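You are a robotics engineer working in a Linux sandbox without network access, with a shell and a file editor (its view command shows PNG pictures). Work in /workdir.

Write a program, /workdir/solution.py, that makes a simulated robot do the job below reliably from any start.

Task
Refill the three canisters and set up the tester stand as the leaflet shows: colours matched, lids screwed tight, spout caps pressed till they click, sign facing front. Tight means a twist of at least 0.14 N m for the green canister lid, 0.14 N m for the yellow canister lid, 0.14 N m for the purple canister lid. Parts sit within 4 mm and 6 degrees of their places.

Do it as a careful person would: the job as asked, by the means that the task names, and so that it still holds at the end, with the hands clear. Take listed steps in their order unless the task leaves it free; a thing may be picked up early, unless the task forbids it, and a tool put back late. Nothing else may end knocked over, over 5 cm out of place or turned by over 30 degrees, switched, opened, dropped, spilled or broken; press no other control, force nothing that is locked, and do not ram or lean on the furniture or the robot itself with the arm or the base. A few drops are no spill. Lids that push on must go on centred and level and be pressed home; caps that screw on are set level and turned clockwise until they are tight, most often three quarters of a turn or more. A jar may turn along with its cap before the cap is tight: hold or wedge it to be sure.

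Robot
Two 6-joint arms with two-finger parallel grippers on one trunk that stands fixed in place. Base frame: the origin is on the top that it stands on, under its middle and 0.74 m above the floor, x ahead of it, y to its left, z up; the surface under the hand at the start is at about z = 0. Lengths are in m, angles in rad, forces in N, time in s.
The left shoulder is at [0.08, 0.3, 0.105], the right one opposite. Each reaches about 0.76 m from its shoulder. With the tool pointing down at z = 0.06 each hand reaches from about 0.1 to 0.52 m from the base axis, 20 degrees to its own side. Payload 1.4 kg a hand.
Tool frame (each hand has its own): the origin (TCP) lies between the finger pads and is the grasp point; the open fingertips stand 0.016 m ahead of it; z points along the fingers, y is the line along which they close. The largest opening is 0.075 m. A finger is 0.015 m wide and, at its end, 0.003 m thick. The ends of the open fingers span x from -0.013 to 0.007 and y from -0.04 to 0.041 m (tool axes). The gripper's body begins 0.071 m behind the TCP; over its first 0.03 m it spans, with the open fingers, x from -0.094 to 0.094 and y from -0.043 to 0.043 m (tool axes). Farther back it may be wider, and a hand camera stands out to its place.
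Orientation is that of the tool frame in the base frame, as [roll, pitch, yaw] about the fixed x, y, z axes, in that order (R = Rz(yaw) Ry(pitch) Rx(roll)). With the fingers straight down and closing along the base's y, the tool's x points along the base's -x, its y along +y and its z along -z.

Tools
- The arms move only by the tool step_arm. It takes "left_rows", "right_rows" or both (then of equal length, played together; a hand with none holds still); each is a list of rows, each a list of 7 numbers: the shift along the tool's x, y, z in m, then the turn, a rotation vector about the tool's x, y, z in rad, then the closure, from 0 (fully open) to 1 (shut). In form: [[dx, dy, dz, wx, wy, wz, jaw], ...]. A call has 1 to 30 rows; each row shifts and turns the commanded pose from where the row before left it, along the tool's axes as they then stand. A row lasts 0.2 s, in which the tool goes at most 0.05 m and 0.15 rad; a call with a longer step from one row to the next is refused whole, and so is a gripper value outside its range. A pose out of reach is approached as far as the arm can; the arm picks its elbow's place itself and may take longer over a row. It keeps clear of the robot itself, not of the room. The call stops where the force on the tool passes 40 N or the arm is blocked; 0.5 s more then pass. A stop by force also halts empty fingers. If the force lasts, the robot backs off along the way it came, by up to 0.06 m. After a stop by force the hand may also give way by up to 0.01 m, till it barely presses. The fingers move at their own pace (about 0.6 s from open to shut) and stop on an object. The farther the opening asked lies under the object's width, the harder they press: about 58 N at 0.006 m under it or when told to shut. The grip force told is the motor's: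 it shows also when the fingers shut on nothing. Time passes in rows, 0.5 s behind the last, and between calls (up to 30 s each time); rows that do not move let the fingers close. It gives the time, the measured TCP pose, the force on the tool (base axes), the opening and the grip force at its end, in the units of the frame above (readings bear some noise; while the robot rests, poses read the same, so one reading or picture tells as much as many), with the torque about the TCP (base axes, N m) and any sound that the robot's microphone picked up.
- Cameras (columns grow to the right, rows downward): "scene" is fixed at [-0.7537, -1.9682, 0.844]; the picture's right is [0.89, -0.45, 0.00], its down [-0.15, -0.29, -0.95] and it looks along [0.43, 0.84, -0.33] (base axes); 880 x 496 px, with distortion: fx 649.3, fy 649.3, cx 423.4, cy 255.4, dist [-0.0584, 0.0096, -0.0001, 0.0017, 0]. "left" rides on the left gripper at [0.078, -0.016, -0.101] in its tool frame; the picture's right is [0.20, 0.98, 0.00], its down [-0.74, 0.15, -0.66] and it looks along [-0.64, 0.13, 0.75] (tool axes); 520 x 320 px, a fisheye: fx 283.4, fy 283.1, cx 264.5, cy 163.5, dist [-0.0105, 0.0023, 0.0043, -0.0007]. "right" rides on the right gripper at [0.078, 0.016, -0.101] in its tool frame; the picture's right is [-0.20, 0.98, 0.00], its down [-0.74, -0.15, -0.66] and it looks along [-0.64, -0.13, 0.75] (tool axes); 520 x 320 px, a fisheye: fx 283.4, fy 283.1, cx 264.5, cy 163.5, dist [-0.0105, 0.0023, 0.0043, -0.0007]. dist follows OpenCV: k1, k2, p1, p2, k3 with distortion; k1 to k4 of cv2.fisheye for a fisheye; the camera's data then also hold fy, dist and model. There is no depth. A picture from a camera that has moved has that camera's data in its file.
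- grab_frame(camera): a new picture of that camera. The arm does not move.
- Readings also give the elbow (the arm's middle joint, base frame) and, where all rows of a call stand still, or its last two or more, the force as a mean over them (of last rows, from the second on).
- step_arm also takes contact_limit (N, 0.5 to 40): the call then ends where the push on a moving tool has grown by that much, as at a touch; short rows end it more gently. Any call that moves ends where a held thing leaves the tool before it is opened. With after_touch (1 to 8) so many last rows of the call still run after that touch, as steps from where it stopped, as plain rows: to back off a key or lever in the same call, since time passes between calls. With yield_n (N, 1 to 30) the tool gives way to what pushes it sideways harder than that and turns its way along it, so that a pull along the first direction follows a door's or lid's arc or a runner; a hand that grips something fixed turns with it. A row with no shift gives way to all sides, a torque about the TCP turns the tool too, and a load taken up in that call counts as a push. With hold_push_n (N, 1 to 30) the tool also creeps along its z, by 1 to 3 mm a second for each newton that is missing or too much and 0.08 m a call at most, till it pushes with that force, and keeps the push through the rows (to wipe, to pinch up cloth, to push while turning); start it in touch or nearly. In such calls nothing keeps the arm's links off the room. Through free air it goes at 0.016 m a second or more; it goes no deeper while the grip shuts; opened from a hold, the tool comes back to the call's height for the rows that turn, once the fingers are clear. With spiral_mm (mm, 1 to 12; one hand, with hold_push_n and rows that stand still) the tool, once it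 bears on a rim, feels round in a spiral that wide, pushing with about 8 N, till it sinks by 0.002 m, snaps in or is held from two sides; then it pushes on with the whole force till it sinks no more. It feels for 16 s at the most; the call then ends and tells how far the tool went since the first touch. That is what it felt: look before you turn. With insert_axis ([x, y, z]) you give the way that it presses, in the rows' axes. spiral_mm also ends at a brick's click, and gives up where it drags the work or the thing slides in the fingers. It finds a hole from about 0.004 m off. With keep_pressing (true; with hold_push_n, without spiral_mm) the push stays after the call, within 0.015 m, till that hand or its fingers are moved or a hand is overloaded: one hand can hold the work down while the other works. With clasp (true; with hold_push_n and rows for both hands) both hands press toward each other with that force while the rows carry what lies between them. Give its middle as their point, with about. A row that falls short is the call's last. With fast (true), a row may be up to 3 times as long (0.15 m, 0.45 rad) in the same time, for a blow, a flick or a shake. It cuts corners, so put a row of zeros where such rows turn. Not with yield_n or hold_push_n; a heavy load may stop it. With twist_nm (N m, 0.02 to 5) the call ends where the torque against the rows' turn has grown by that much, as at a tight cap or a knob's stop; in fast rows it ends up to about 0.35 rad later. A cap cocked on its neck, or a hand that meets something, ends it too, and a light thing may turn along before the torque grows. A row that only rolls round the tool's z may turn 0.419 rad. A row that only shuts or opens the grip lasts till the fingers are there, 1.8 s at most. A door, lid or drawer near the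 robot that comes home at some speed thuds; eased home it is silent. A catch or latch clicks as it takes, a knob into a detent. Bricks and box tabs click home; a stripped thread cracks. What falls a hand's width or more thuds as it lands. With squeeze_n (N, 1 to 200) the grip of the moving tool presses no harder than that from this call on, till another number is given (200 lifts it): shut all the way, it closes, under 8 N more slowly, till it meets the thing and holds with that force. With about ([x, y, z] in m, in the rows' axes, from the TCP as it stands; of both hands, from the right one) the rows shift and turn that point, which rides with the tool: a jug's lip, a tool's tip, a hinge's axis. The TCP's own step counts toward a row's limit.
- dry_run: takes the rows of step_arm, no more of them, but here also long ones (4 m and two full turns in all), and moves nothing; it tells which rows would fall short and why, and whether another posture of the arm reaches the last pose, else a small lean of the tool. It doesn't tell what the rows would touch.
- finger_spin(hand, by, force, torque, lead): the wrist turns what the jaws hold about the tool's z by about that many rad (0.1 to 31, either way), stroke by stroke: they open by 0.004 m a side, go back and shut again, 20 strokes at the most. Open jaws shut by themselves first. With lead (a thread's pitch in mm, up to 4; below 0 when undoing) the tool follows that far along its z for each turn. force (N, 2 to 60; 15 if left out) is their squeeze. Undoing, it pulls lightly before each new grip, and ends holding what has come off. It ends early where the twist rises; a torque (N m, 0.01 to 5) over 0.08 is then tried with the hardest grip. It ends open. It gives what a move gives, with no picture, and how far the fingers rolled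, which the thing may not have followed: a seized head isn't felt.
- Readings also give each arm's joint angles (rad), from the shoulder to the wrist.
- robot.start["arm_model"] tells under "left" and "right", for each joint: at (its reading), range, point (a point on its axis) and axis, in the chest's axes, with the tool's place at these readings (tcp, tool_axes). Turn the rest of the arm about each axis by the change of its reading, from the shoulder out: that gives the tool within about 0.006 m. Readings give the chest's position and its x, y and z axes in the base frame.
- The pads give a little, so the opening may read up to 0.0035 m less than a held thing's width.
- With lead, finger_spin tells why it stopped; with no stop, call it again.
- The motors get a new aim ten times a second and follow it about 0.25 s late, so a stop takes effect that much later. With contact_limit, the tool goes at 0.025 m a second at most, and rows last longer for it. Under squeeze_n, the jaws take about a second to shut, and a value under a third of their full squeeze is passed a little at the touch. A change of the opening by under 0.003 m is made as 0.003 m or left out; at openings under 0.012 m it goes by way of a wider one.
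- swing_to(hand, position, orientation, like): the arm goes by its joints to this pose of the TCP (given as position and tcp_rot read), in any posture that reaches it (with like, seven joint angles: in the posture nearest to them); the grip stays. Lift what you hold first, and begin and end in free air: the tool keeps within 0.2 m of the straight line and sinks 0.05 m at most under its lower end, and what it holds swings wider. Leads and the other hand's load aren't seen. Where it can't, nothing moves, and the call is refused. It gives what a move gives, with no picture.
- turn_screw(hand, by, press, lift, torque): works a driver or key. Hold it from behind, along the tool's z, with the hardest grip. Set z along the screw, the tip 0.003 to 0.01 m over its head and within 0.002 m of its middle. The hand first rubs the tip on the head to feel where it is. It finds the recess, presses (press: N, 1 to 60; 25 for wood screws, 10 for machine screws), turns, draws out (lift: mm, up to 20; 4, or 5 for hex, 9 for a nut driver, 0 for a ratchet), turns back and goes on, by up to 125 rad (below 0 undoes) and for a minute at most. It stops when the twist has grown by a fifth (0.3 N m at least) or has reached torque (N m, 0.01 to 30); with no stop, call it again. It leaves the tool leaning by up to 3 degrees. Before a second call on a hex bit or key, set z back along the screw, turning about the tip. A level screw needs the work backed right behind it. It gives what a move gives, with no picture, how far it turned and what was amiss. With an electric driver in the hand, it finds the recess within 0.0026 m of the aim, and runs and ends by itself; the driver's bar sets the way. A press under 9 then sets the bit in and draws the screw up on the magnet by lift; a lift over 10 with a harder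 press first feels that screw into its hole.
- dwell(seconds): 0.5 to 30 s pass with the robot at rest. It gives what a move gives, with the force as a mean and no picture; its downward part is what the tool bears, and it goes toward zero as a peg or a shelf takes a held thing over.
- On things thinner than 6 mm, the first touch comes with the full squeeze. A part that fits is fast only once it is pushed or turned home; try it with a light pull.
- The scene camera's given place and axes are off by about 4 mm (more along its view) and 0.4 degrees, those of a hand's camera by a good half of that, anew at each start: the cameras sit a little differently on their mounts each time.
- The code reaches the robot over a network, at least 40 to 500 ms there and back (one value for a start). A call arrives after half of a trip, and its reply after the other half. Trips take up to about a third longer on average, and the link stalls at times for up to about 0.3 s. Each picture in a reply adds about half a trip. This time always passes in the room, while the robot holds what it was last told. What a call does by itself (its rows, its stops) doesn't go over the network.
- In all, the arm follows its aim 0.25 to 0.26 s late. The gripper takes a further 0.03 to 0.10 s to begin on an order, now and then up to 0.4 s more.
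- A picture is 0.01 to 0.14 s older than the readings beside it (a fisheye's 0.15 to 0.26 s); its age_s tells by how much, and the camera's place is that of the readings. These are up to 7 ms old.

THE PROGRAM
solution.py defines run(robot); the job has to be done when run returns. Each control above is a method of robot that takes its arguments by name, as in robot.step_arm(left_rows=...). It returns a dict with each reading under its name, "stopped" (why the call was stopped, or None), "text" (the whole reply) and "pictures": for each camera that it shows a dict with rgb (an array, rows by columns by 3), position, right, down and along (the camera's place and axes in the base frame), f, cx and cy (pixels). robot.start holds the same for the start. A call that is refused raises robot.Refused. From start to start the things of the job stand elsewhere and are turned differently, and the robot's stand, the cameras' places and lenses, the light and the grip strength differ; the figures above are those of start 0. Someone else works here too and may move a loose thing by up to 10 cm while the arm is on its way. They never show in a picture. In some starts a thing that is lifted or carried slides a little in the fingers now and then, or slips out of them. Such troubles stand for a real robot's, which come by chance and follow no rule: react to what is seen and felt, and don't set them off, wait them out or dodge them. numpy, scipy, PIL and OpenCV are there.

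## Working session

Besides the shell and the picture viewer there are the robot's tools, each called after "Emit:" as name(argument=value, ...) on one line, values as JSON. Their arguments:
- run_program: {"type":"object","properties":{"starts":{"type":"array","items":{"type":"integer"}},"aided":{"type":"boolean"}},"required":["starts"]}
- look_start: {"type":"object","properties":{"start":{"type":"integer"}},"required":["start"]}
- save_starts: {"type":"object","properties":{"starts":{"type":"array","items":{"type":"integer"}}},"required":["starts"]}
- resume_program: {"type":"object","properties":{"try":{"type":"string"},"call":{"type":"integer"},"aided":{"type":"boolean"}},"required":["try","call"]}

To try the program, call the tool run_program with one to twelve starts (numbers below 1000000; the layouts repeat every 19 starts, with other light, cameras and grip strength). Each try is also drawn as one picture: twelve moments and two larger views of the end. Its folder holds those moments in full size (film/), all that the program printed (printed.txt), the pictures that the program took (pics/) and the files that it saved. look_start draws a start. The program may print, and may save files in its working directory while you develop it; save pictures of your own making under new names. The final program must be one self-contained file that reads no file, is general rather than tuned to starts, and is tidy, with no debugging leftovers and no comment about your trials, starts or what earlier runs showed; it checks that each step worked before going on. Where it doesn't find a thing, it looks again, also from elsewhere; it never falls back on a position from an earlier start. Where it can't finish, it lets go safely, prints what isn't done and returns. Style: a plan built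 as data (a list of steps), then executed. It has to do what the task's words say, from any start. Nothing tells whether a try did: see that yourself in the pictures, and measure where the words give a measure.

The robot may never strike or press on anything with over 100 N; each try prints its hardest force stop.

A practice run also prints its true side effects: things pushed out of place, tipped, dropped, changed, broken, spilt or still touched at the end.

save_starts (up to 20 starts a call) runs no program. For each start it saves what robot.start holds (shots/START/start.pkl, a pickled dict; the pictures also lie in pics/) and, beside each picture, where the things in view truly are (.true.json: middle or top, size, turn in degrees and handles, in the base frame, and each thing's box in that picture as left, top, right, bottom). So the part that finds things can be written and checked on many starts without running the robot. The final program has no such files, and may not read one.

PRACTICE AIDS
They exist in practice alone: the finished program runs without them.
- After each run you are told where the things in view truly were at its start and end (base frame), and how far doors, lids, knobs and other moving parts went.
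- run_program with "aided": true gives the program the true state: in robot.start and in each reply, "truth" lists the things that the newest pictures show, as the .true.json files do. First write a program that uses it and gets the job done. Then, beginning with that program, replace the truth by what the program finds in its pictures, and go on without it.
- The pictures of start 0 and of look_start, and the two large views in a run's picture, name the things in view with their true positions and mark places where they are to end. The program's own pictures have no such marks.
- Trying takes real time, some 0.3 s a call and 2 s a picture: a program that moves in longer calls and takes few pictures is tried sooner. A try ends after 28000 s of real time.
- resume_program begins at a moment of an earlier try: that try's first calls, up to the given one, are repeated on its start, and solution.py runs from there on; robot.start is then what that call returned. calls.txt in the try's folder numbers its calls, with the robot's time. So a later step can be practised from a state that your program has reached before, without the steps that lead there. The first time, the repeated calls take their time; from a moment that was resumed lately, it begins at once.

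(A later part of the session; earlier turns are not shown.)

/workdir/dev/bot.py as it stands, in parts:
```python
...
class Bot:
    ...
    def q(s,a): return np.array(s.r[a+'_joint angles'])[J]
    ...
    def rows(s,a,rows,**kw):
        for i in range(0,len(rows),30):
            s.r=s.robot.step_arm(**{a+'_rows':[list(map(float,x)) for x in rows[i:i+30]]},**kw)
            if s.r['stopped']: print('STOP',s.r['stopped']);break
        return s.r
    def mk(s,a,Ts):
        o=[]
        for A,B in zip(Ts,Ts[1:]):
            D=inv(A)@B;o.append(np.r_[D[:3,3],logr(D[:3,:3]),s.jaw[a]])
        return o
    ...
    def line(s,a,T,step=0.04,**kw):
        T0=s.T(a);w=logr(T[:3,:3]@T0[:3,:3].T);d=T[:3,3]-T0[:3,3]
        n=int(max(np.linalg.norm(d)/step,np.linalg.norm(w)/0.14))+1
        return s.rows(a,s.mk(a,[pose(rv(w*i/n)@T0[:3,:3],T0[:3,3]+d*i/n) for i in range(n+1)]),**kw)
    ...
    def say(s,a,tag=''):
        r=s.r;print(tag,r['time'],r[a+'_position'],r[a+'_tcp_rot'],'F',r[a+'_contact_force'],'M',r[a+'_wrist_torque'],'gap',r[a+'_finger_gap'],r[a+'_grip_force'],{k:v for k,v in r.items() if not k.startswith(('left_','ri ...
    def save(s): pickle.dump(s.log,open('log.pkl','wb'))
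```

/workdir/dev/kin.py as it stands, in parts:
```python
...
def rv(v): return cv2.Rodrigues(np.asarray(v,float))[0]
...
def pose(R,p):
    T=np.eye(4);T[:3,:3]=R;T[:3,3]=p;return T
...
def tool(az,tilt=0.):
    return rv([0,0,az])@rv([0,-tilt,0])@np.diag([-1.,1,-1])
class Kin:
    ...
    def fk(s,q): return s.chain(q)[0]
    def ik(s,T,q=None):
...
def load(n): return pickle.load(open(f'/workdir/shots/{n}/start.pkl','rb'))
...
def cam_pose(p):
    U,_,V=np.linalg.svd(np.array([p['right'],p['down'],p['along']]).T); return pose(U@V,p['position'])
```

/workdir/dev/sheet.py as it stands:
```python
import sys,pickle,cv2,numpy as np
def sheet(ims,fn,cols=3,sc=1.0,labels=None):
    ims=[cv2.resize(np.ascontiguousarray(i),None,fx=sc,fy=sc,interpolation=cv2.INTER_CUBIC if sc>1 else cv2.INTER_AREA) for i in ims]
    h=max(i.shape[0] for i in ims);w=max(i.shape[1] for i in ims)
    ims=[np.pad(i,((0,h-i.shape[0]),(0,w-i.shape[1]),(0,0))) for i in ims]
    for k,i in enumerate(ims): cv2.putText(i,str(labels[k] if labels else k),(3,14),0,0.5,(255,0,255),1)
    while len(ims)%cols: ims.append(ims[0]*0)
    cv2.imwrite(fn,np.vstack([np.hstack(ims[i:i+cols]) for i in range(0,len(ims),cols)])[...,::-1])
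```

View /workdir/pics/a.png

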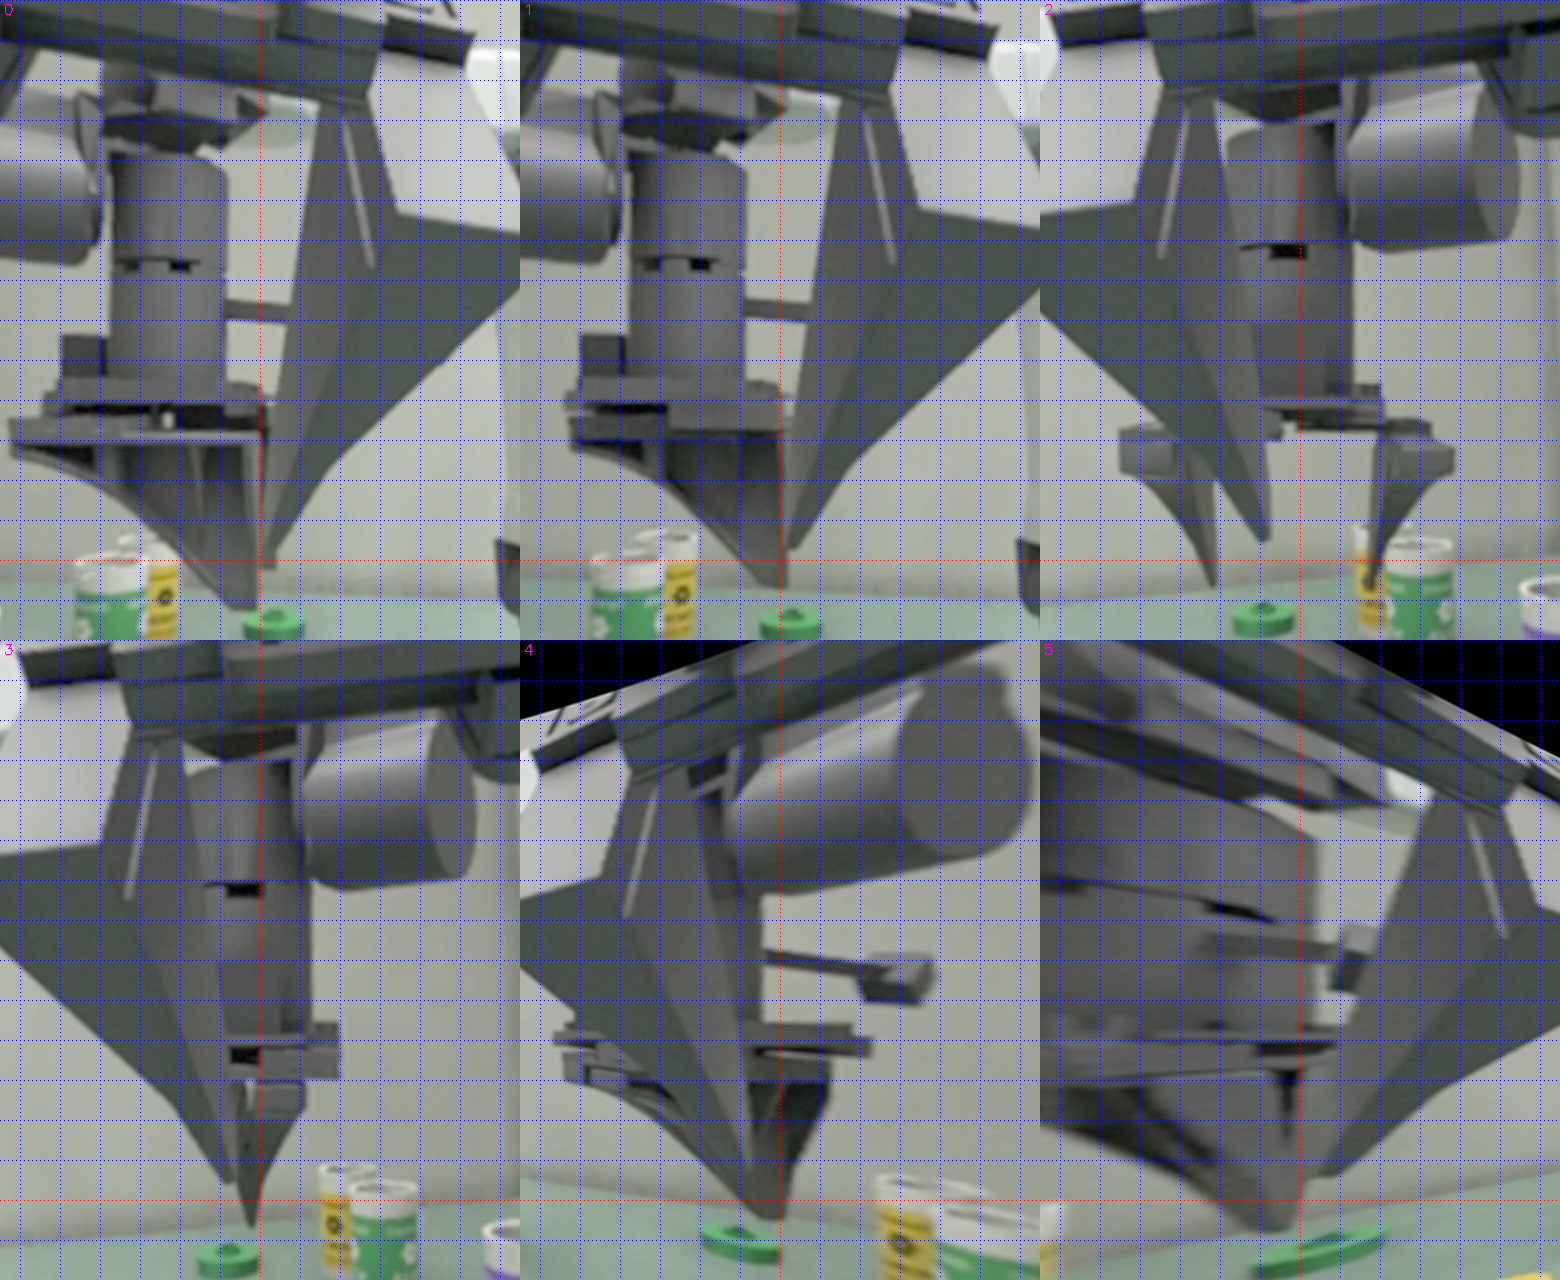

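```bash
cd /workdir; cat > solution.py <<'EOF'
import sys; sys.path.insert(0,'/workdir/dev')
from bot import *
np.set_printoptions(precision=1,suppress=True,linewidth=170)
def run(robot):
    b=Bot(robot);a='left';k=b.k[a];rng=np.random.default_rng(0)
    b.line(a,pose(b.T(a)[:3,:3]@rv([0,0.2,0]),b.T(a)[:3,3]+[0,0,0.05]))
    T=pose(tool(-0.6,0.3),[0.33,0.1,0.16])
    from scipy.spatial.transform import Rotation as Rot
    b.r=robot.swing_to(hand=a,position=list(T[:3,3]),orientation=list(Rot.from_matrix(T[:3,:3]).as_euler('xyz')))
    q0=k.ik(T,b.q(a));qc=q0.copy()
    def rep(tag):
        print(tag,b.r['time'],(b.q(a)-qc)*1e3,(k.fk(b.q(a))[:3,3]-k.fk(qc)[:3,3])*1e3,(np.array(b.r[a+'_position'])-k.fk(b.q(a))[:3,3])*1e3,b.r[a+'_contact_force'])
    def path(qs):
        nonlocal qc
        b.rows(a,b.mk(a,[k.fk(q) for q in [qc]+qs]));qc=qs[-1]
    rep('swing')
    s=np.array([1,1,-1,1,1,1.])
    for sg in(1,-1,1,-1):
        path([qc+sg*s*0.01*i for i in range(1,5)]);rep(f'dir{sg}')
    b.r=robot.dwell(seconds=3);rep('dwell')
    for amp,n in((0.02,6),(0.02,6),(0.012,6),(0.012,6),(0.012,4),(0.012,4),(0.03,8),(0.03,8)):
        tq=q0+rng.normal(0,0.01,6)
        path([tq+s*amp*(-1)**i*(1-i/n) for i in range(n)]+[tq]);rep(f'dither {amp} {n}')
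    for amp,n in((0.015,4),(0.015,4),(0.01,4),(0.01,4)):
        tq=q0+rng.normal(0,0.01,6)
        path([tq+s*amp*(-1)**(i//2)*(1-(i//2)/n) for i in range(2*n)]+[tq]);rep(f'slow dither {amp} {n}')
    for i in range(4):
        tq=q0+rng.normal(0,0.01,6);path([tq]);rep('plain')
    for i in range(8):
        path([qc+s*0.002]);rep('creep')
    for i in range(10):
        path([qc-s*0.002]);rep('back')
EOF
```

```text
(no output)
```

Emit:
run_program(starts=[5,9])

```text
start 5: the program ran to its end; ended at 69 s after 41 calls; force stops 0; side effects: none; picture: runs/006_start5/film.png
truly, at the start (base frame, m): green wipes canister middle [0.415, 0.334, 0.05], turned -91.0 degrees; green banded wipes roll middle [0.168, -0.121, 0.051], turned -60.0 degrees; yellow wipes canister middle [0.414, 0.424, 0.05], turned -52.0 degrees; yellow banded wipes roll middle [0.426, 0.036, 0.051], turned 80.0 degrees; purple wipes canister middle [0.452, 0.18, 0.05], turned -180.0 degrees; purple banded wipes roll middle [0.401, -0.269, 0.051], turned 162.0 degrees; tester sign middle [0.167, 0.059, 0.028], turned -100.0 degrees; green canister lid middle [0.305, 0.476, 0.012], turned -97.0 degrees; green spout cap middle [0.376, -0.166, 0.007], turned -164.0 degrees; yellow canister lid middle [0.207, 0.222, 0.012], turned -72.0 degrees; yellow spout cap middle [0.296, -0.166, 0.007], turned -12.0 degrees; purple canister lid middle [0.325, 0.333, 0.012], turned -84.0 degrees; purple spout cap middle [0.332, -0.317, 0.007], turned -108.0 degrees; black end cap middle [0.315, -0.525, 0.009], turned -98.0 degrees; tester stand leaflet middle [0.589, -0.08, 0.133], turned -91.0 degrees; slotted block middle [0.167, 0.059, 0.008], turned -100.0 degrees
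truly, at the end (base frame, m): green wipes canister middle [0.415, 0.334, 0.05], turned -91.0 degrees; green banded wipes roll middle [0.168, -0.121, 0.051], turned -60.0 degrees; yellow wipes canister middle [0.414, 0.424, 0.05], turned -52.0 degrees; yellow banded wipes roll middle [0.426, 0.036, 0.051], turned 80.0 degrees; purple wipes canister middle [0.452, 0.18, 0.05], turned -180.0 degrees; purple banded wipes roll middle [0.401, -0.269, 0.051], turned 162.0 degrees; tester sign middle [0.167, 0.059, 0.028], turned -100.0 degrees; green canister lid middle [0.305, 0.476, 0.012], turned -97.0 degrees; green spout cap middle [0.376, -0.166, 0.007], turned -164.0 degrees; yellow canister lid middle [0.207, 0.222, 0.012], turned -72.0 degrees; yellow spout cap middle [0.296, -0.166, 0.007], turned -12.0 degrees; purple canister lid middle [0.325, 0.333, 0.012], turned -84.0 degrees; purple spout cap middle [0.332, -0.317, 0.007], turned -108.0 degrees; slotted block middle [0.167, 0.059, 0.008], turned -100.0 degrees; black end cap middle [0.315, -0.525, 0.009], turned -98.0 degrees; tester stand leaflet middle [0.589, -0.08, 0.133], turned -91.0 degrees
5.2 [-0.6  3.9 -5.   1.6 -1.1  1.6] [ 0.6 -0.6  0.1] [-0.5 -0.6  0.3] [0.9, -0.4, 0.3]
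slow dither 0.015 4 38.0 [-4.7  4.1 -0.7  1.5 -1.3  0.7] [ 0.8  1.1 -1.1] [-0.2 -0.2 -0.5] [-0.7, -1.6, -0.2]
slow dither 0.01 4 40.8 [-2.2  7.8 -4.8  3.4 -0.5 -1.3] [ 0.9  0.2 -1.2] [ 0.2 -0.2  0.4] [2.6, -1.5, 1.8]
slow dither 0.01 4 43.6 [-3.4 -3.1  2.2  4.5 -2.7 -1.7] [-0.9  1.7  0.2] [-0.6 -0.4 -0.5] [0.3, 1.5, 0.0]
plain 44.7 [ 2.4  7.2 -4.6 -4.3  4.4 -2.2] [ 1.9 -1.4 -0.9] [-0.2  0.1 -0.4] [2.9, -2.5, 1.4]
plain 45.9 [  2.  -14.   11.7  -7.2  -2.4   5. ] [-1.9 -0.2  1.4] [ 0.1  0.1 -0.3] [-3.9, 2.2, -3.0]
plain 47.1 [ 1.2  1.8  7.8 -9.5  1.4 -8.8] [ 0.7 -0.3 -2.5] [-0.4 -0.1 -0.2] [-0.6, -1.0, -1.2]
plain 48.2 [-1.7 -5.7 10.9  7.8 -3.7 -2.2] [-3.6  2.7 -1.4] [0.2 0.4 0.3] [-1.5, 2.1, -1.9]
creep 49.4 [-3.7 -7.7 11.9  5.8 -5.7 -2.2] [-3.2  2.9 -1. ] [-0.1  0.2  0. ] [-1.1, 1.3, -2.2]
creep 50.5 [-5.7 -9.7 13.9  3.8 -7.7 -4.2] [-3.   3.3 -0.9] [-0.   0.2  0.1] [-1.6, 1.0, -1.2]
creep 51.7 [-6.7 -8.7  8.9  1.8 -7.7 -6.2] [-1.5  2.7  0.3] [-0.4 -0.2 -0.2] [-1.5, 1.9, -1.5]
creep 52.9 [ -8.7 -10.7  10.9  -0.2  -9.7  -8.2] [-1.3  3.   0.4] [-0.3 -0.3 -0.1] [-0.9, 2.2, -2.0]
creep 54.0 [-10.7 -12.7  12.9  -2.2 -11.7 -10.2] [-1.   3.4  0.5] [-0.3 -0.3 -0.1] [-3.0, 1.6, -1.5]
creep 55.2 [-10.7  -3.7   1.9  -1.2 -11.7 -12.2] [1.1 2.  0.7] [-0.4 -0.1  0.1] [-1.7, 1.3, -1.3]
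creep 56.3 [-10.7  -5.7   3.9  -1.2 -11.7  -7.2] [0.5 2.1 0.8] [0.1 0.1 0.1] [-2.4, 1.2, -1.6]
creep 57.5 [ -9.7  -7.7   4.9  -3.2 -12.7  -7.2] [0.4 1.6 1.2] [0.3 0.  0. ] [-2.8, 2.2, -1.8]
back 58.6 [ -8.7  -5.7   2.9  -1.2 -10.7  -5.2] [0.3 1.5 1. ] [ 0.2 -0.1  0.1] [-0.3, 1.8, -1.0]
back 59.9 [-6.7 -3.7  0.9  0.8 -8.7 -3.2] [0.1 1.1 0.9] [ 0.2 -0.2  0.1] [-1.9, 1.8, -1.9]
back 61.0 [-4.7  0.3 -1.1  2.8 -6.7 -1.2] [-0.   0.7  0.1] [0.2 0.  0.8] [-1.4, 1.5, -0.9]
back 62.2 [-4.7  0.3 -3.1  4.8 -5.7  0.8] [-0.   0.8  0.6] [ 0.1 -0.1 -0.1] [-0.2, 0.6, -0.1]
back 63.3 [-2.7  2.3 -5.1  6.8 -3.7  2.8] [-0.3  0.4  0.5] [ 0.1 -0.1 -0.1] [0.1, -0.6, 0.4]
back 64.5 [-2.7  4.3 -7.1  8.8 -1.7  2.8] [-0.   0.7  0.4] [-0.2 -0.5 -0.1] [-1.3, 0.3, -1.3]
back 65.7 [-0.7  6.3 -9.1 10.8  0.3  4.8] [-0.3  0.3  0.2] [-0.2 -0.5 -0.1] [-1.1, 0.1, 0.0]
back 66.8 [ 3.3  8.3 -3.1  1.8  2.3 -0.2] [ 0.1 -1.  -1.8] [-0.3  0.4 -0.2] [3.6, -2.3, 2.5]
back 68.0 [ 1.3 10.3 -5.1  3.8  4.3  1.8] [ 0.6 -0.2 -2. ] [-0.6 -0.2 -0.2] [1.7, -2.1, 0.2]
back 69.2 [ 3.3 12.3 -5.1  5.8  6.3  3.8] [ 0.1 -0.4 -2.7] [-0.2 -0.4  0.4] [2.6, -2.5, 2.6]

start 9: the program ran to its end; ended at 58 s after 41 calls; force stops 0; side effects: none; picture: runs/006_start9/film.png
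truly, at the start (base frame, m): green wipes canister middle [0.383, 0.354, 0.05], turned -72.0 degrees; green banded wipes roll middle [0.422, -0.21, 0.051], turned 92.0 degrees; yellow wipes canister middle [0.409, 0.438, 0.05], turned -94.0 degrees; yellow banded wipes roll middle [0.435, -0.122, 0.051], turned 45.0 degrees; purple wipes canister middle [0.432, 0.267, 0.05], turned 106.0 degrees; purple banded wipes roll middle [0.2, -0.113, 0.051], turned -146.0 degrees; tester sign middle [0.172, 0.062, 0.028], turned -101.0 degrees; green canister lid middle [0.314, 0.466, 0.012], turned 31.0 degrees; green spout cap middle [0.352, -0.17, 0.007], turned -63.0 degrees; yellow canister lid middle [0.287, 0.241, 0.012], turned -103.0 degrees; yellow spout cap middle [0.236, -0.189, 0.007], turned 13.0 degrees; purple canister lid middle [0.161, 0.266, 0.012], turned -77.0 degrees; purple spout cap middle [0.2, -0.385, 0.007], turned -174.0 degrees; black end cap middle [0.315, -0.525, 0.009], turned -98.0 degrees; tester stand leaflet middle [0.6, 0.047, 0.133], turned -90.0 degrees; slotted block middle [0.172, 0.062, 0.008], turned -101.0 degrees
truly, at the end (base frame, m): green wipes canister middle [0.383, 0.354, 0.05], turned -72.0 degrees; green banded wipes roll middle [0.422, -0.21, 0.051], turned 92.0 degrees; yellow wipes canister middle [0.409, 0.438, 0.05], turned -94.0 degrees; yellow banded wipes roll middle [0.435, -0.122, 0.051], turned 45.0 degrees; purple wipes canister middle [0.432, 0.267, 0.05], turned 106.0 degrees; purple banded wipes roll middle [0.2, -0.113, 0.051], turned -146.0 degrees; tester sign middle [0.172, 0.062, 0.028], turned -101.0 degrees; green canister lid middle [0.314, 0.466, 0.012], turned 31.0 degrees; green spout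 cap middle [0.352, -0.17, 0.007], turned -63.0 degrees; yellow canister lid middle [0.287, 0.241, 0.012], turned -103.0 degrees; yellow spout cap middle [0.236, -0.189, 0.007], turned 13.0 degrees; purple canister lid middle [0.161, 0.266, 0.012], turned -77.0 degrees; purple spout cap middle [0.2, -0.385, 0.007], turned -174.0 degrees; slotted block middle [0.172, 0.062, 0.008], turned -101.0 degrees; black end cap middle [0.315, -0.525, 0.009], turned -98.0 degrees; tester stand leaflet middle [0.6, 0.047, 0.133], turned -90.0 degrees
.015 4 31.2 [-2.9 -0.2  0.6  1.  -1.9 -0.8] [ 0.1  0.8 -0.1] [ 0.1 -0.1  0.3] [0.1, 0.4, -0.5]
slow dither 0.015 4 33.7 [-2.   4.  -0.2 -0.   0.9 -1.6] [ 0.7  0.6 -1.2] [-0.2  0.3 -0.5] [0.8, 0.0, 0.1]
slow dither 0.01 4 36.1 [ 0.5  5.7 -6.3  0.9 -0.3 -2.7] [ 1.1 -0.9 -0.1] [ 0.   0.5 -0. ] [0.0, 1.0, -0.4]
slow dither 0.01 4 38.6 [-0.7 -0.2 -2.2  4.   0.5  0.9] [-0.2  0.5  0.6] [ 0.4 -0.3  0.2] [-0.1, 0.9, -1.2]
plain 39.5 [  3.1  14.2 -11.1  -4.8   4.6   1.4] [ 3.2 -2.8 -1.3] [-0.   0.5  0.1] [0.2, -0.1, -0.4]
plain 40.4 [  3.6 -12.    4.3  -6.7   1.8   4.7] [-0.6 -1.   2.8] [ 0.3  0.1 -0.1] [-3.3, 3.0, -1.4]
plain 41.3 [ 4.9  6.7  1.3 -3.   5.6 -6.1] [ 0.4 -0.8 -2.4] [0.4 0.2 0.3] [-0.2, 0.2, -0.8]
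plain 42.2 [-3.  -0.8  6.5  7.3 -1.5  0.4] [-2.1  2.5 -1.7] [0.1 0.2 0.2] [-2.7, 2.1, -2.5]
creep 43.1 [-3.  -4.8  8.5  5.3 -3.5 -1.6] [-2.4  2.4 -1. ] [ 0.4  0.4 -0.3] [-0.1, 1.9, -0.6]
creep 44.0 [-5.  -4.8  8.5  3.3 -5.5 -3.6] [-1.7  2.4 -0.9] [-0.1  0.5 -0.2] [-1.7, 0.8, -1.1]
creep 44.9 [-7.  -6.8 10.5  1.3 -7.5 -5.6] [-1.5  2.8 -0.8] [-0.1  0.4  0.1] [-1.6, 1.6, -2.1]
creep 45.7 [-6.  -3.8  2.5  2.3 -4.5 -7.6] [-0.1  2.1  0.5] [-0.  -0.2 -0.3] [-1.6, 1.6, -1.3]
creep 46.6 [-8.  -5.8  4.5  0.3 -6.5 -9.6] [0.2 2.5 0.6] [-0.  -0.3 -0.2] [-1.4, 2.4, -2.7]
creep 47.5 [-8.  -7.8  6.5 -1.7 -8.5 -9.6] [-0.1  2.2  0.7] [ 0.1 -0.1 -0.1] [-2.1, 1.3, -1.1]
creep 48.3 [ -8.   -9.8   8.5  -3.7 -10.5 -11.6] [-0.2  2.   0.9] [ 0.1 -0.1 -0. ] [-1.1, 2.4, -1.4]
creep 49.2 [-5.  -2.8  1.5 -0.7 -7.5 -4.6] [0.2 0.7 0.5] [ 0.   0.3 -0. ] [0.5, 0.8, -0.9]
back 50.1 [-3.  -0.8 -2.5  1.3 -5.5 -2.6] [0.3 0.1 0.9] [-0.2  0.5 -0.5] [-1.7, 1.8, -0.9]
back 51.0 [-3.   1.2 -2.5  3.3 -4.5 -0.6] [0.  0.4 0.2] [0.2 0.3 0. ] [-1.3, 0.8, -0.7]
back 51.9 [-1.   3.2 -4.5  5.3 -2.5  1.4] [-0.2  0.   0.1] [0.  0.5 0. ] [-0.2, 1.4, -2.6]
back 52.7 [-1.   5.2 -6.5  6.3 -0.5  3.4] [ 0.2  0.  -0. ] [-0.2  0.3  0.1] [0.8, -0.4, 0.0]
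back 53.6 [ 1.   7.2 -8.5  8.3  1.5  5.4] [-0.1 -0.3 -0.2] [-0.2  0.3 -0. ] [0.3, -0.3, 0.7]
back 54.5 [  2.    9.2 -10.5  10.3   3.5   7.4] [-0.1 -0.4 -0.3] [-0.3  0.2 -0. ] [0.8, -0.9, 0.0]
back 55.4 [  4.   11.2 -12.5  12.3   5.5   9.4] [-0.3 -0.8 -0.5] [-0.3  0.3 -0. ] [1.3, -1.2, 0.8]
back 56.2 [  6.   13.2 -14.5  14.3   7.5  11.4] [-0.5 -1.2 -0.6] [-0.3  0.3 -0. ] [1.5, 0.0, 0.3]
back 57.1 [ 4.  10.2 -7.5  5.3  2.5  4.4] [-0.  -1.4 -1.3] [-0.1  0.5 -0.1] [0.7, -0.8, 1.2]
back 58.0 [ 6.  12.2 -9.5  7.3  4.5  6.4] [-0.2 -1.8 -1.5] [-0.1  0.7 -0. ] [0.9, -1.0, 0.4]
```

```bash
cd /workdir; cat runs/006*/printed.txt; echo; head -20 runs/007*/printed.txt; ls -l --time-style=full-iso runs/00[67]*/{printed.txt,solution.py}
```

```text
swing 2.6 [ -8.5  15.1 -12.4   7.5  -9.2  -3.9] [ 2.2  0.3 -1.5] [-0.1  0.2 -0.4] [3.5, -1.0, 2.6]
dir1 4.4 [ -4.5 -13.9  15.6 -10.5  -9.2  -8.9] [-0.9  1.2  0.4] [-0.1  0.1 -0.1] [-2.1, 3.3, -1.2]
dir-1 6.1 [ 3.5 10.1 -3.4  5.5  4.8  1.1] [-0.3 -0.3 -2.4] [-0.1 -0.2  0.1] [2.0, -1.8, 2.0]
dir1 7.9 [ -6.5  -6.9  10.6  -8.5  -6.2 -11.9] [ 0.6  1.7 -0.5] [-0.2  0.3  0.3] [-0.7, 1.4, -1.2]
dir-1 9.6 [ 3.5 12.1 -5.4  7.5  5.8  1.1] [-0.2 -0.2 -2.5] [ 0.3 -0.   0.6] [1.8, -2.2, 0.2]
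dwell 13.6 [ 3.5 10.1 -5.4  5.5  5.8  1.1] [ 0.1 -0.4 -1.8] [-0.   0.4 -0.3] [1.2, -2.0, 0.9]
dither 0.02 6 15.9 [ 1.2  6.4 -4.8  2.4  1.2 -3.5] [ 0.6 -0.5 -0.7] [0.  0.1 0. ] [-0.5, 0.1, 0.0]
dither 0.02 6 18.3 [ 1.4  0.6 -0.4  2.1  2.1  0.7] [-0.4  0.1 -0.1] [-0.6  0.3 -0.3] [-1.5, 1.6, -1.9]
dither 0.012 6 20.6 [-1.3 10.2  2.   1.8 -2.7  1.3] [-0.3  0.1 -3.9] [-0.2 -0.1  0.5] [1.9, -1.3, 0.2]
dither 0.012 6 23.0 [-1.7 -0.4 -9.1  0.8  2.5 -2.4] [ 2.  -0.1  2.6] [-0.4 -0.3 -0.1] [0.7, -1.5, 0.8]
dither 0.012 4 25.0 [-3.6  9.1 -3.   7.7 -3.6 -4.1] [-0.1  1.1 -2.3] [-0.1  0.4  0. ] [0.5, 0.1, 0.4]
dither 0.012 4 26.9 [-5.4  8.2 -3.8  2.1 -4.3 -7.4] [ 1.4  0.7 -1.6] [-0.2 -0.3 -0.6] [2.9, -2.1, 1.7]
dither 0.03 8 29.7 [-4.   0.4 -2.3  6.6 -0.6 -3. ] [-0.1  1.7  0.4] [-0.3 -0.2 -0.4] [0.4, -0.3, 0.5]
dither 0.03 8 32.5 [ 1.   2.2 -6.1  1.6  0.3 -0.5] [ 0.6 -0.8  0.9] [-0.1  0.4 -0.1] [-1.3, 0.4, -1.1]
slow dither 0.015 4 35.2 [-0.6  3.9 -5.   1.6 -1.1  1.6] [ 0.6 -0.6  0.1] [-0.5 -0.6  0.3] [0.9, -0.4, 0.3]
slow dither 0.015 4 38.0 [-4.7  4.1 -0.7  1.5 -1.3  0.7] [ 0.8  1.1 -1.1] [-0.2 -0.2 -0.5] [-0.7, -1.6, -0.2]
slow dither 0.01 4 40.8 [-2.2  7.8 -4.8  3.4 -0.5 -1.3] [ 0.9  0.2 -1.2] [ 0.2 -0.2  0.4] [2.6, -1.5, 1.8]
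slow dither 0.01 4 43.6 [-3.4 -3.1  2.2  4.5 -2.7 -1.7] [-0.9  1.7  0.2] [-0.6 -0.4 -0.5] [0.3, 1.5, 0.0]
plain 44.7 [ 2.4  7.2 -4.6 -4.3  4.4 -2.2] [ 1.9 -1.4 -0.9] [-0.2  0.1 -0.4] [2.9, -2.5, 1.4]
plain 45.9 [  2.  -14.   11.7  -7.2  -2.4   5. ] [-1.9 -0.2  1.4] [ 0.1  0.1 -0.3] [-3.9, 2.2, -3.0]
plain 47.1 [ 1.2  1.8  7.8 -9.5  1.4 -8.8] [ 0.7 -0.3 -2.5] [-0.4 -0.1 -0.2] [-0.6, -1.0, -1.2]
plain 48.2 [-1.7 -5.7 10.9  7.8 -3.7 -2.2] [-3.6  2.7 -1.4] [0.2 0.4 0.3] [-1.5, 2.1, -1.9]
creep 49.4 [-3.7 -7.7 11.9  5.8 -5.7 -2.2] [-3.2  2.9 -1. ] [-0.1  0.2  0. ] [-1.1, 1.3, -2.2]
creep 50.5 [-5.7 -9.7 13.9  3.8 -7.7 -4.2] [-3.   3.3 -0.9] [-0.   0.2  0.1] [-1.6, 1.0, -1.2]
creep 51.7 [-6.7 -8.7  8.9  1.8 -7.7 -6.2] [-1.5  2.7  0.3] [-0.4 -0.2 -0.2] [-1.5, 1.9, -1.5]
creep 52.9 [ -8.7 -10.7  10.9  -0.2  -9.7  -8.2] [-1.3  3.   0.4] [-0.3 -0.3 -0.1] [-0.9, 2.2, -2.0]
creep 54.0 [-10.7 -12.7  12.9  -2.2 -11.7 -10.2] [-1.   3.4  0.5] [-0.3 -0.3 -0.1] [-3.0, 1.6, -1.5]
creep 55.2 [-10.7  -3.7   1.9  -1.2 -11.7 -12.2] [1.1 2.  0.7] [-0.4 -0.1  0.1] [-1.7, 1.3, -1.3]
creep 56.3 [-10.7  -5.7   3.9  -1.2 -11.7  -7.2] [0.5 2.1 0.8] [0.1 0.1 0.1] [-2.4, 1.2, -1.6]
creep 57.5 [ -9.7  -7.7   4.9  -3.2 -12.7  -7.2] [0.4 1.6 1.2] [0.3 0.  0. ] [-2.8, 2.2, -1.8]
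back 58.6 [ -8.7  -5.7   2.9  -1.2 -10.7  -5.2] [0.3 1.5 1. ] [ 0.2 -0.1  0.1] [-0.3, 1.8, -1.0]
back 59.9 [-6.7 -3.7  0.9  0.8 -8.7 -3.2] [0.1 1.1 0.9] [ 0.2 -0.2  0.1] [-1.9, 1.8, -1.9]
back 61.0 [-4.7  0.3 -1.1  2.8 -6.7 -1.2] [-0.   0.7  0.1] [0.2 0.  0.8] [-1.4, 1.5, -0.9]
back 62.2 [-4.7  0.3 -3.1  4.8 -5.7  0.8] [-0.   0.8  0.6] [ 0.1 -0.1 -0.1] [-0.2, 0.6, -0.1]
back 63.3 [-2.7  2.3 -5.1  6.8 -3.7  2.8] [-0.3  0.4  0.5] [ 0.1 -0.1 -0.1] [0.1, -0.6, 0.4]
back 64.5 [-2.7  4.3 -7.1  8.8 -1.7  2.8] [-0.   0.7  0.4] [-0.2 -0.5 -0.1] [-1.3, 0.3, -1.3]
back 65.7 [-0.7  6.3 -9.1 10.8  0.3  4.8] [-0.3  0.3  0.2] [-0.2 -0.5 -0.1] [-1.1, 0.1, 0.0]
back 66.8 [ 3.3  8.3 -3.1  1.8  2.3 -0.2] [ 0.1 -1.  -1.8] [-0.3  0.4 -0.2] [3.6, -2.3, 2.5]
back 68.0 [ 1.3 10.3 -5.1  3.8  4.3  1.8] [ 0.6 -0.2 -2. ] [-0.6 -0.2 -0.2] [1.7, -2.1, 0.2]
back 69.2 [ 3.3 12.3 -5.1  5.8  6.3  3.8] [ 0.1 -0.4 -2.7] [-0.2 -0.4  0.4] [2.6, -2.5, 2.6]
swing 2.2 [ -7.9  13.  -11.9   4.9  -4.   -1.3] [ 2.8  0.5 -1. ] [ 0.   0.1 -0.2] [3.4, -2.5, 2.1]
dir1 3.8 [ -2.9 -11.   12.1  -7.1  -8.   -3.3] [-1.2  0.7  0.3] [ 0.2  0.2 -0.2] [-1.9, 3.8, -2.7]
dir-1 5.3 [ 6.1 13.  -9.9  9.9 11.   3.7] [ 0.  -0.5 -1.6] [ 0.3 -0.2  0. ] [2.5, -2.8, 2.7]
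dir1 6.8 [-3.9 -7.   9.1 -7.1 -9.  -4.3] [-0.4  0.4 -0.1] [0.4 0.6 0.4] [-3.0, 2.6, -2.0]
dir-1 8.3 [ 4.1 12.  -7.9  4.9 10.   5.7] [ 0.9 -0.6 -1.7] [ 0.1 -0.2  0. ] [1.3, -1.2, 2.1]
dwell 12.0 [ 4.1 12.  -7.9  4.9 11.   5.7] [ 1.  -0.5 -1.7] [ 0.  -0.  -0.1] [1.8, -2.8, 1.7]
dither 0.02 6 14.0 [ 1.8  7.3 -4.3 -0.1  1.4  2.1] [ 0.8 -1.2 -1.1] [0.5 0.4 0. ] [0.3, -0.3, -0.5]
dither 0.02 6 16.2 [ 0.1  0.5  4.2 -1.4  0.2 -1.7] [-0.3  0.4 -1.3] [0.4 0.2 0.4] [-1.8, 1.3, -2.1]
dither 0.012 6 18.3 [3.3 7.2 2.6 0.3 1.5 1.9] [-0.7 -0.7 -3. ] [0.5 0.3 0.3] [-0.6, -0.4, 0.2]
dither 0.012 6 20.4 [-1.  -2.4 -6.6  1.3 -1.3  2.2] [ 0.8 -0.5  2.5] [ 0.4  0.3 -0.1] [0.5, 0.1, 1.2]
dither 0.012 4 22.0 [ 1.1  7.  -0.4  5.2  0.6 -0.5] [-0.8  0.3 -2.3] [-0.2  0.2  0.3] [1.6, -0.6, 0.7]
dither 0.012 4 23.7 [ 0.2 10.1 -6.3 -0.5 -1.1  4.2] [ 1.3 -1.5 -1.4] [-0.1  0.1  0.2] [0.6, -1.8, 0.8]
dither 0.03 8 26.2 [-1.4  0.3 -0.7 -3.  -2.4 -2.4] [ 0.8 -0.4  0.2] [-0.   0.6 -0.3] [0.7, -0.4, 0.0]
dither 0.03 8 28.7 [-0.4  0.2 -0.5 -2.9  2.4 -1.9] [ 1.  -0.   0.2] [-0.3  0.3 -0.1] [1.1, -1.2, 0.2]
slow dither 0.015 4 31.2 [-2.9 -0.2  0.6  1.  -1.9 -0.8] [ 0.1  0.8 -0.1] [ 0.1 -0.1  0.3] [0.1, 0.4, -0.5]
slow dither 0.015 4 33.7 [-2.   4.  -0.2 -0.   0.9 -1.6] [ 0.7  0.6 -1.2] [-0.2  0.3 -0.5] [0.8, 0.0, 0.1]
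slow dither 0.01 4 36.1 [ 0.5  5.7 -6.3  0.9 -0.3 -2.7] [ 1.1 -0.9 -0.1] [ 0.   0.5 -0. ] [0.0, 1.0, -0.4]
slow dither 0.01 4 38.6 [-0.7 -0.2 -2.2  4.   0.5  0.9] [-0.2  0.5  0.6] [ 0.4 -0.3  0.2] [-0.1, 0.9, -1.2]
plain 39.5 [  3.1  14.2 -11.1  -4.8   4.6   1.4] [ 3.2 -2.8 -1.3] [-0.   0.5  0.1] [0.2, -0.1, -0.4]
plain 40.4 [  3.6 -12.    4.3  -6.7   1.8   4.7] [-0.6 -1.   2.8] [ 0.3  0.1 -0.1] [-3.3, 3.0, -1.4]
plain 41.3 [ 4.9  6.7  1.3 -3.   5.6 -6.1] [ 0.4 -0.8 -2.4] [0.4 0.2 0.3] [-0.2, 0.2, -0.8]
plain 42.2 [-3.  -0.8  6.5  7.3 -1.5  0.4] [-2.1  2.5 -1.7] [0.1 0.2 0.2] [-2.7, 2.1, -2.5]
creep 43.1 [-3.  -4.8  8.5  5.3 -3.5 -1.6] [-2.4  2.4 -1. ] [ 0.4  0.4 -0.3] [-0.1, 1.9, -0.6]
creep 44.0 [-5.  -4.8  8.5  3.3 -5.5 -3.6] [-1.7  2.4 -0.9] [-0.1  0.5 -0.2] [-1.7, 0.8, -1.1]
creep 44.9 [-7.  -6.8 10.5  1.3 -7.5 -5.6] [-1.5  2.8 -0.8] [-0.1  0.4  0.1] [-1.6, 1.6, -2.1]
creep 45.7 [-6.  -3.8  2.5  2.3 -4.5 -7.6] [-0.1  2.1  0.5] [-0.  -0.2 -0.3] [-1.6, 1.6, -1.3]
creep 46.6 [-8.  -5.8  4.5  0.3 -6.5 -9.6] [0.2 2.5 0.6] [-0.  -0.3 -0.2] [-1.4, 2.4, -2.7]
creep 47.5 [-8.  -7.8  6.5 -1.7 -8.5 -9.6] [-0.1  2.2  0.7] [ 0.1 -0.1 -0.1] [-2.1, 1.3, -1.1]
creep 48.3 [ -8.   -9.8   8.5  -3.7 -10.5 -11.6] [-0.2  2.   0.9] [ 0.1 -0.1 -0. ] [-1.1, 2.4, -1.4]
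creep 49.2 [-5.  -2.8  1.5 -0.7 -7.5 -4.6] [0.2 0.7 0.5] [ 0.   0.3 -0. ] [0.5, 0.8, -0.9]
back 50.1 [-3.  -0.8 -2.5  1.3 -5.5 -2.6] [0.3 0.1 0.9] [-0.2  0.5 -0.5] [-1.7, 1.8, -0.9]
back 51.0 [-3.   1.2 -2.5  3.3 -4.5 -0.6] [0.  0.4 0.2] [0.2 0.3 0. ] [-1.3, 0.8, -0.7]
back 51.9 [-1.   3.2 -4.5  5.3 -2.5  1.4] [-0.2  0.   0.1] [0.  0.5 0. ] [-0.2, 1.4, -2.6]
back 52.7 [-1.   5.2 -6.5  6.3 -0.5  3.4] [ 0.2  0.  -0. ] [-0.2  0.3  0.1] [0.8, -0.4, 0.0]
back 53.6 [ 1.   7.2 -8.5  8.3  1.5  5.4] [-0.1 -0.3 -0.2] [-0.2  0.3 -0. ] [0.3, -0.3, 0.7]
back 54.5 [  2.    9.2 -10.5  10.3   3.5   7.4] [-0.1 -0.4 -0.3] [-0.3  0.2 -0. ] [0.8, -0.9, 0.0]
back 55.4 [  4.   11.2 -12.5  12.3   5.5   9.4] [-0.3 -0.8 -0.5] [-0.3  0.3 -0. ] [1.3, -1.2, 0.8]
back 56.2 [  6.   13.2 -14.5  14.3   7.5  11.4] [-0.5 -1.2 -0.6] [-0.3  0.3 -0. ] [1.5, 0.0, 0.3]
back 57.1 [ 4.  10.2 -7.5  5.3  2.5  4.4] [-0.  -1.4 -1.3] [-0.1  0.5 -0.1] [0.7, -0.8, 1.2]
back 58.0 [ 6.  12.2 -9.5  7.3  4.5  6.4] [-0.2 -1.8 -1.5] [-0.1  0.7 -0. ] [0.9, -1.0, 0.4]

-rw-r--r-- 1 agent agent 3916 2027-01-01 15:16:02.085924529 +0000 runs/006_start5/printed.txt
-rw-r--r-- 1 agent agent 1620 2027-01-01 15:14:55.055291818 +0000 runs/006_start5/solution.py
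-rw-r--r-- 1 agent agent 3888 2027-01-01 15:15:49.965924017 +0000 runs/006_start9/printed.txt
-rw-r--r-- 1 agent agent 1620 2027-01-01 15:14:55.072038360 +0000 runs/006_start9/solution.pyhead: cannot open 'runs/007*/printed.txt' for reading: No such file or directory
```

```bash
cd /workdir/dev; cat > rect.py <<'EOF'
from sheet import *
from kin import *
o=[]
for n in (1,7,2,18):
  p=load(n)['pictures']['scene'];im=p['rgb']
  C=cam_pose(p);K=np.array([[p['f'],0,p['cx']],[0,p['fy'],p['cy']],[0,0,1]])
  xs=np.arange(0.9,-0.2,-0.0025);ys=np.arange(1.1,-0.8,-0.0025)
  X=np.stack(np.broadcast_arrays(xs[:,None],ys[None],0.),-1).reshape(-1,3);Xc=(X-C[:3,3])@C[:3,:3]
  uv=cv2.projectPoints(Xc,np.zeros(3),np.zeros(3),K,p['dist'])[0].reshape(len(xs),len(ys),2).astype(np.float32)
  r=cv2.remap(im,uv[...,0],uv[...,1],cv2.INTER_LINEAR)
  for a in range(0,760,40):r[::4,a]=(255,0,0) if a==440 else (0,0,255)
  for a in range(0,440,40):r[a,::4]=(255,0,0) if a==360 else (0,0,255)
  o.append(r)
sheet(o,'../pics/a.png',2,1)
EOF
python3 rect.py
```

```text
(no output)
```

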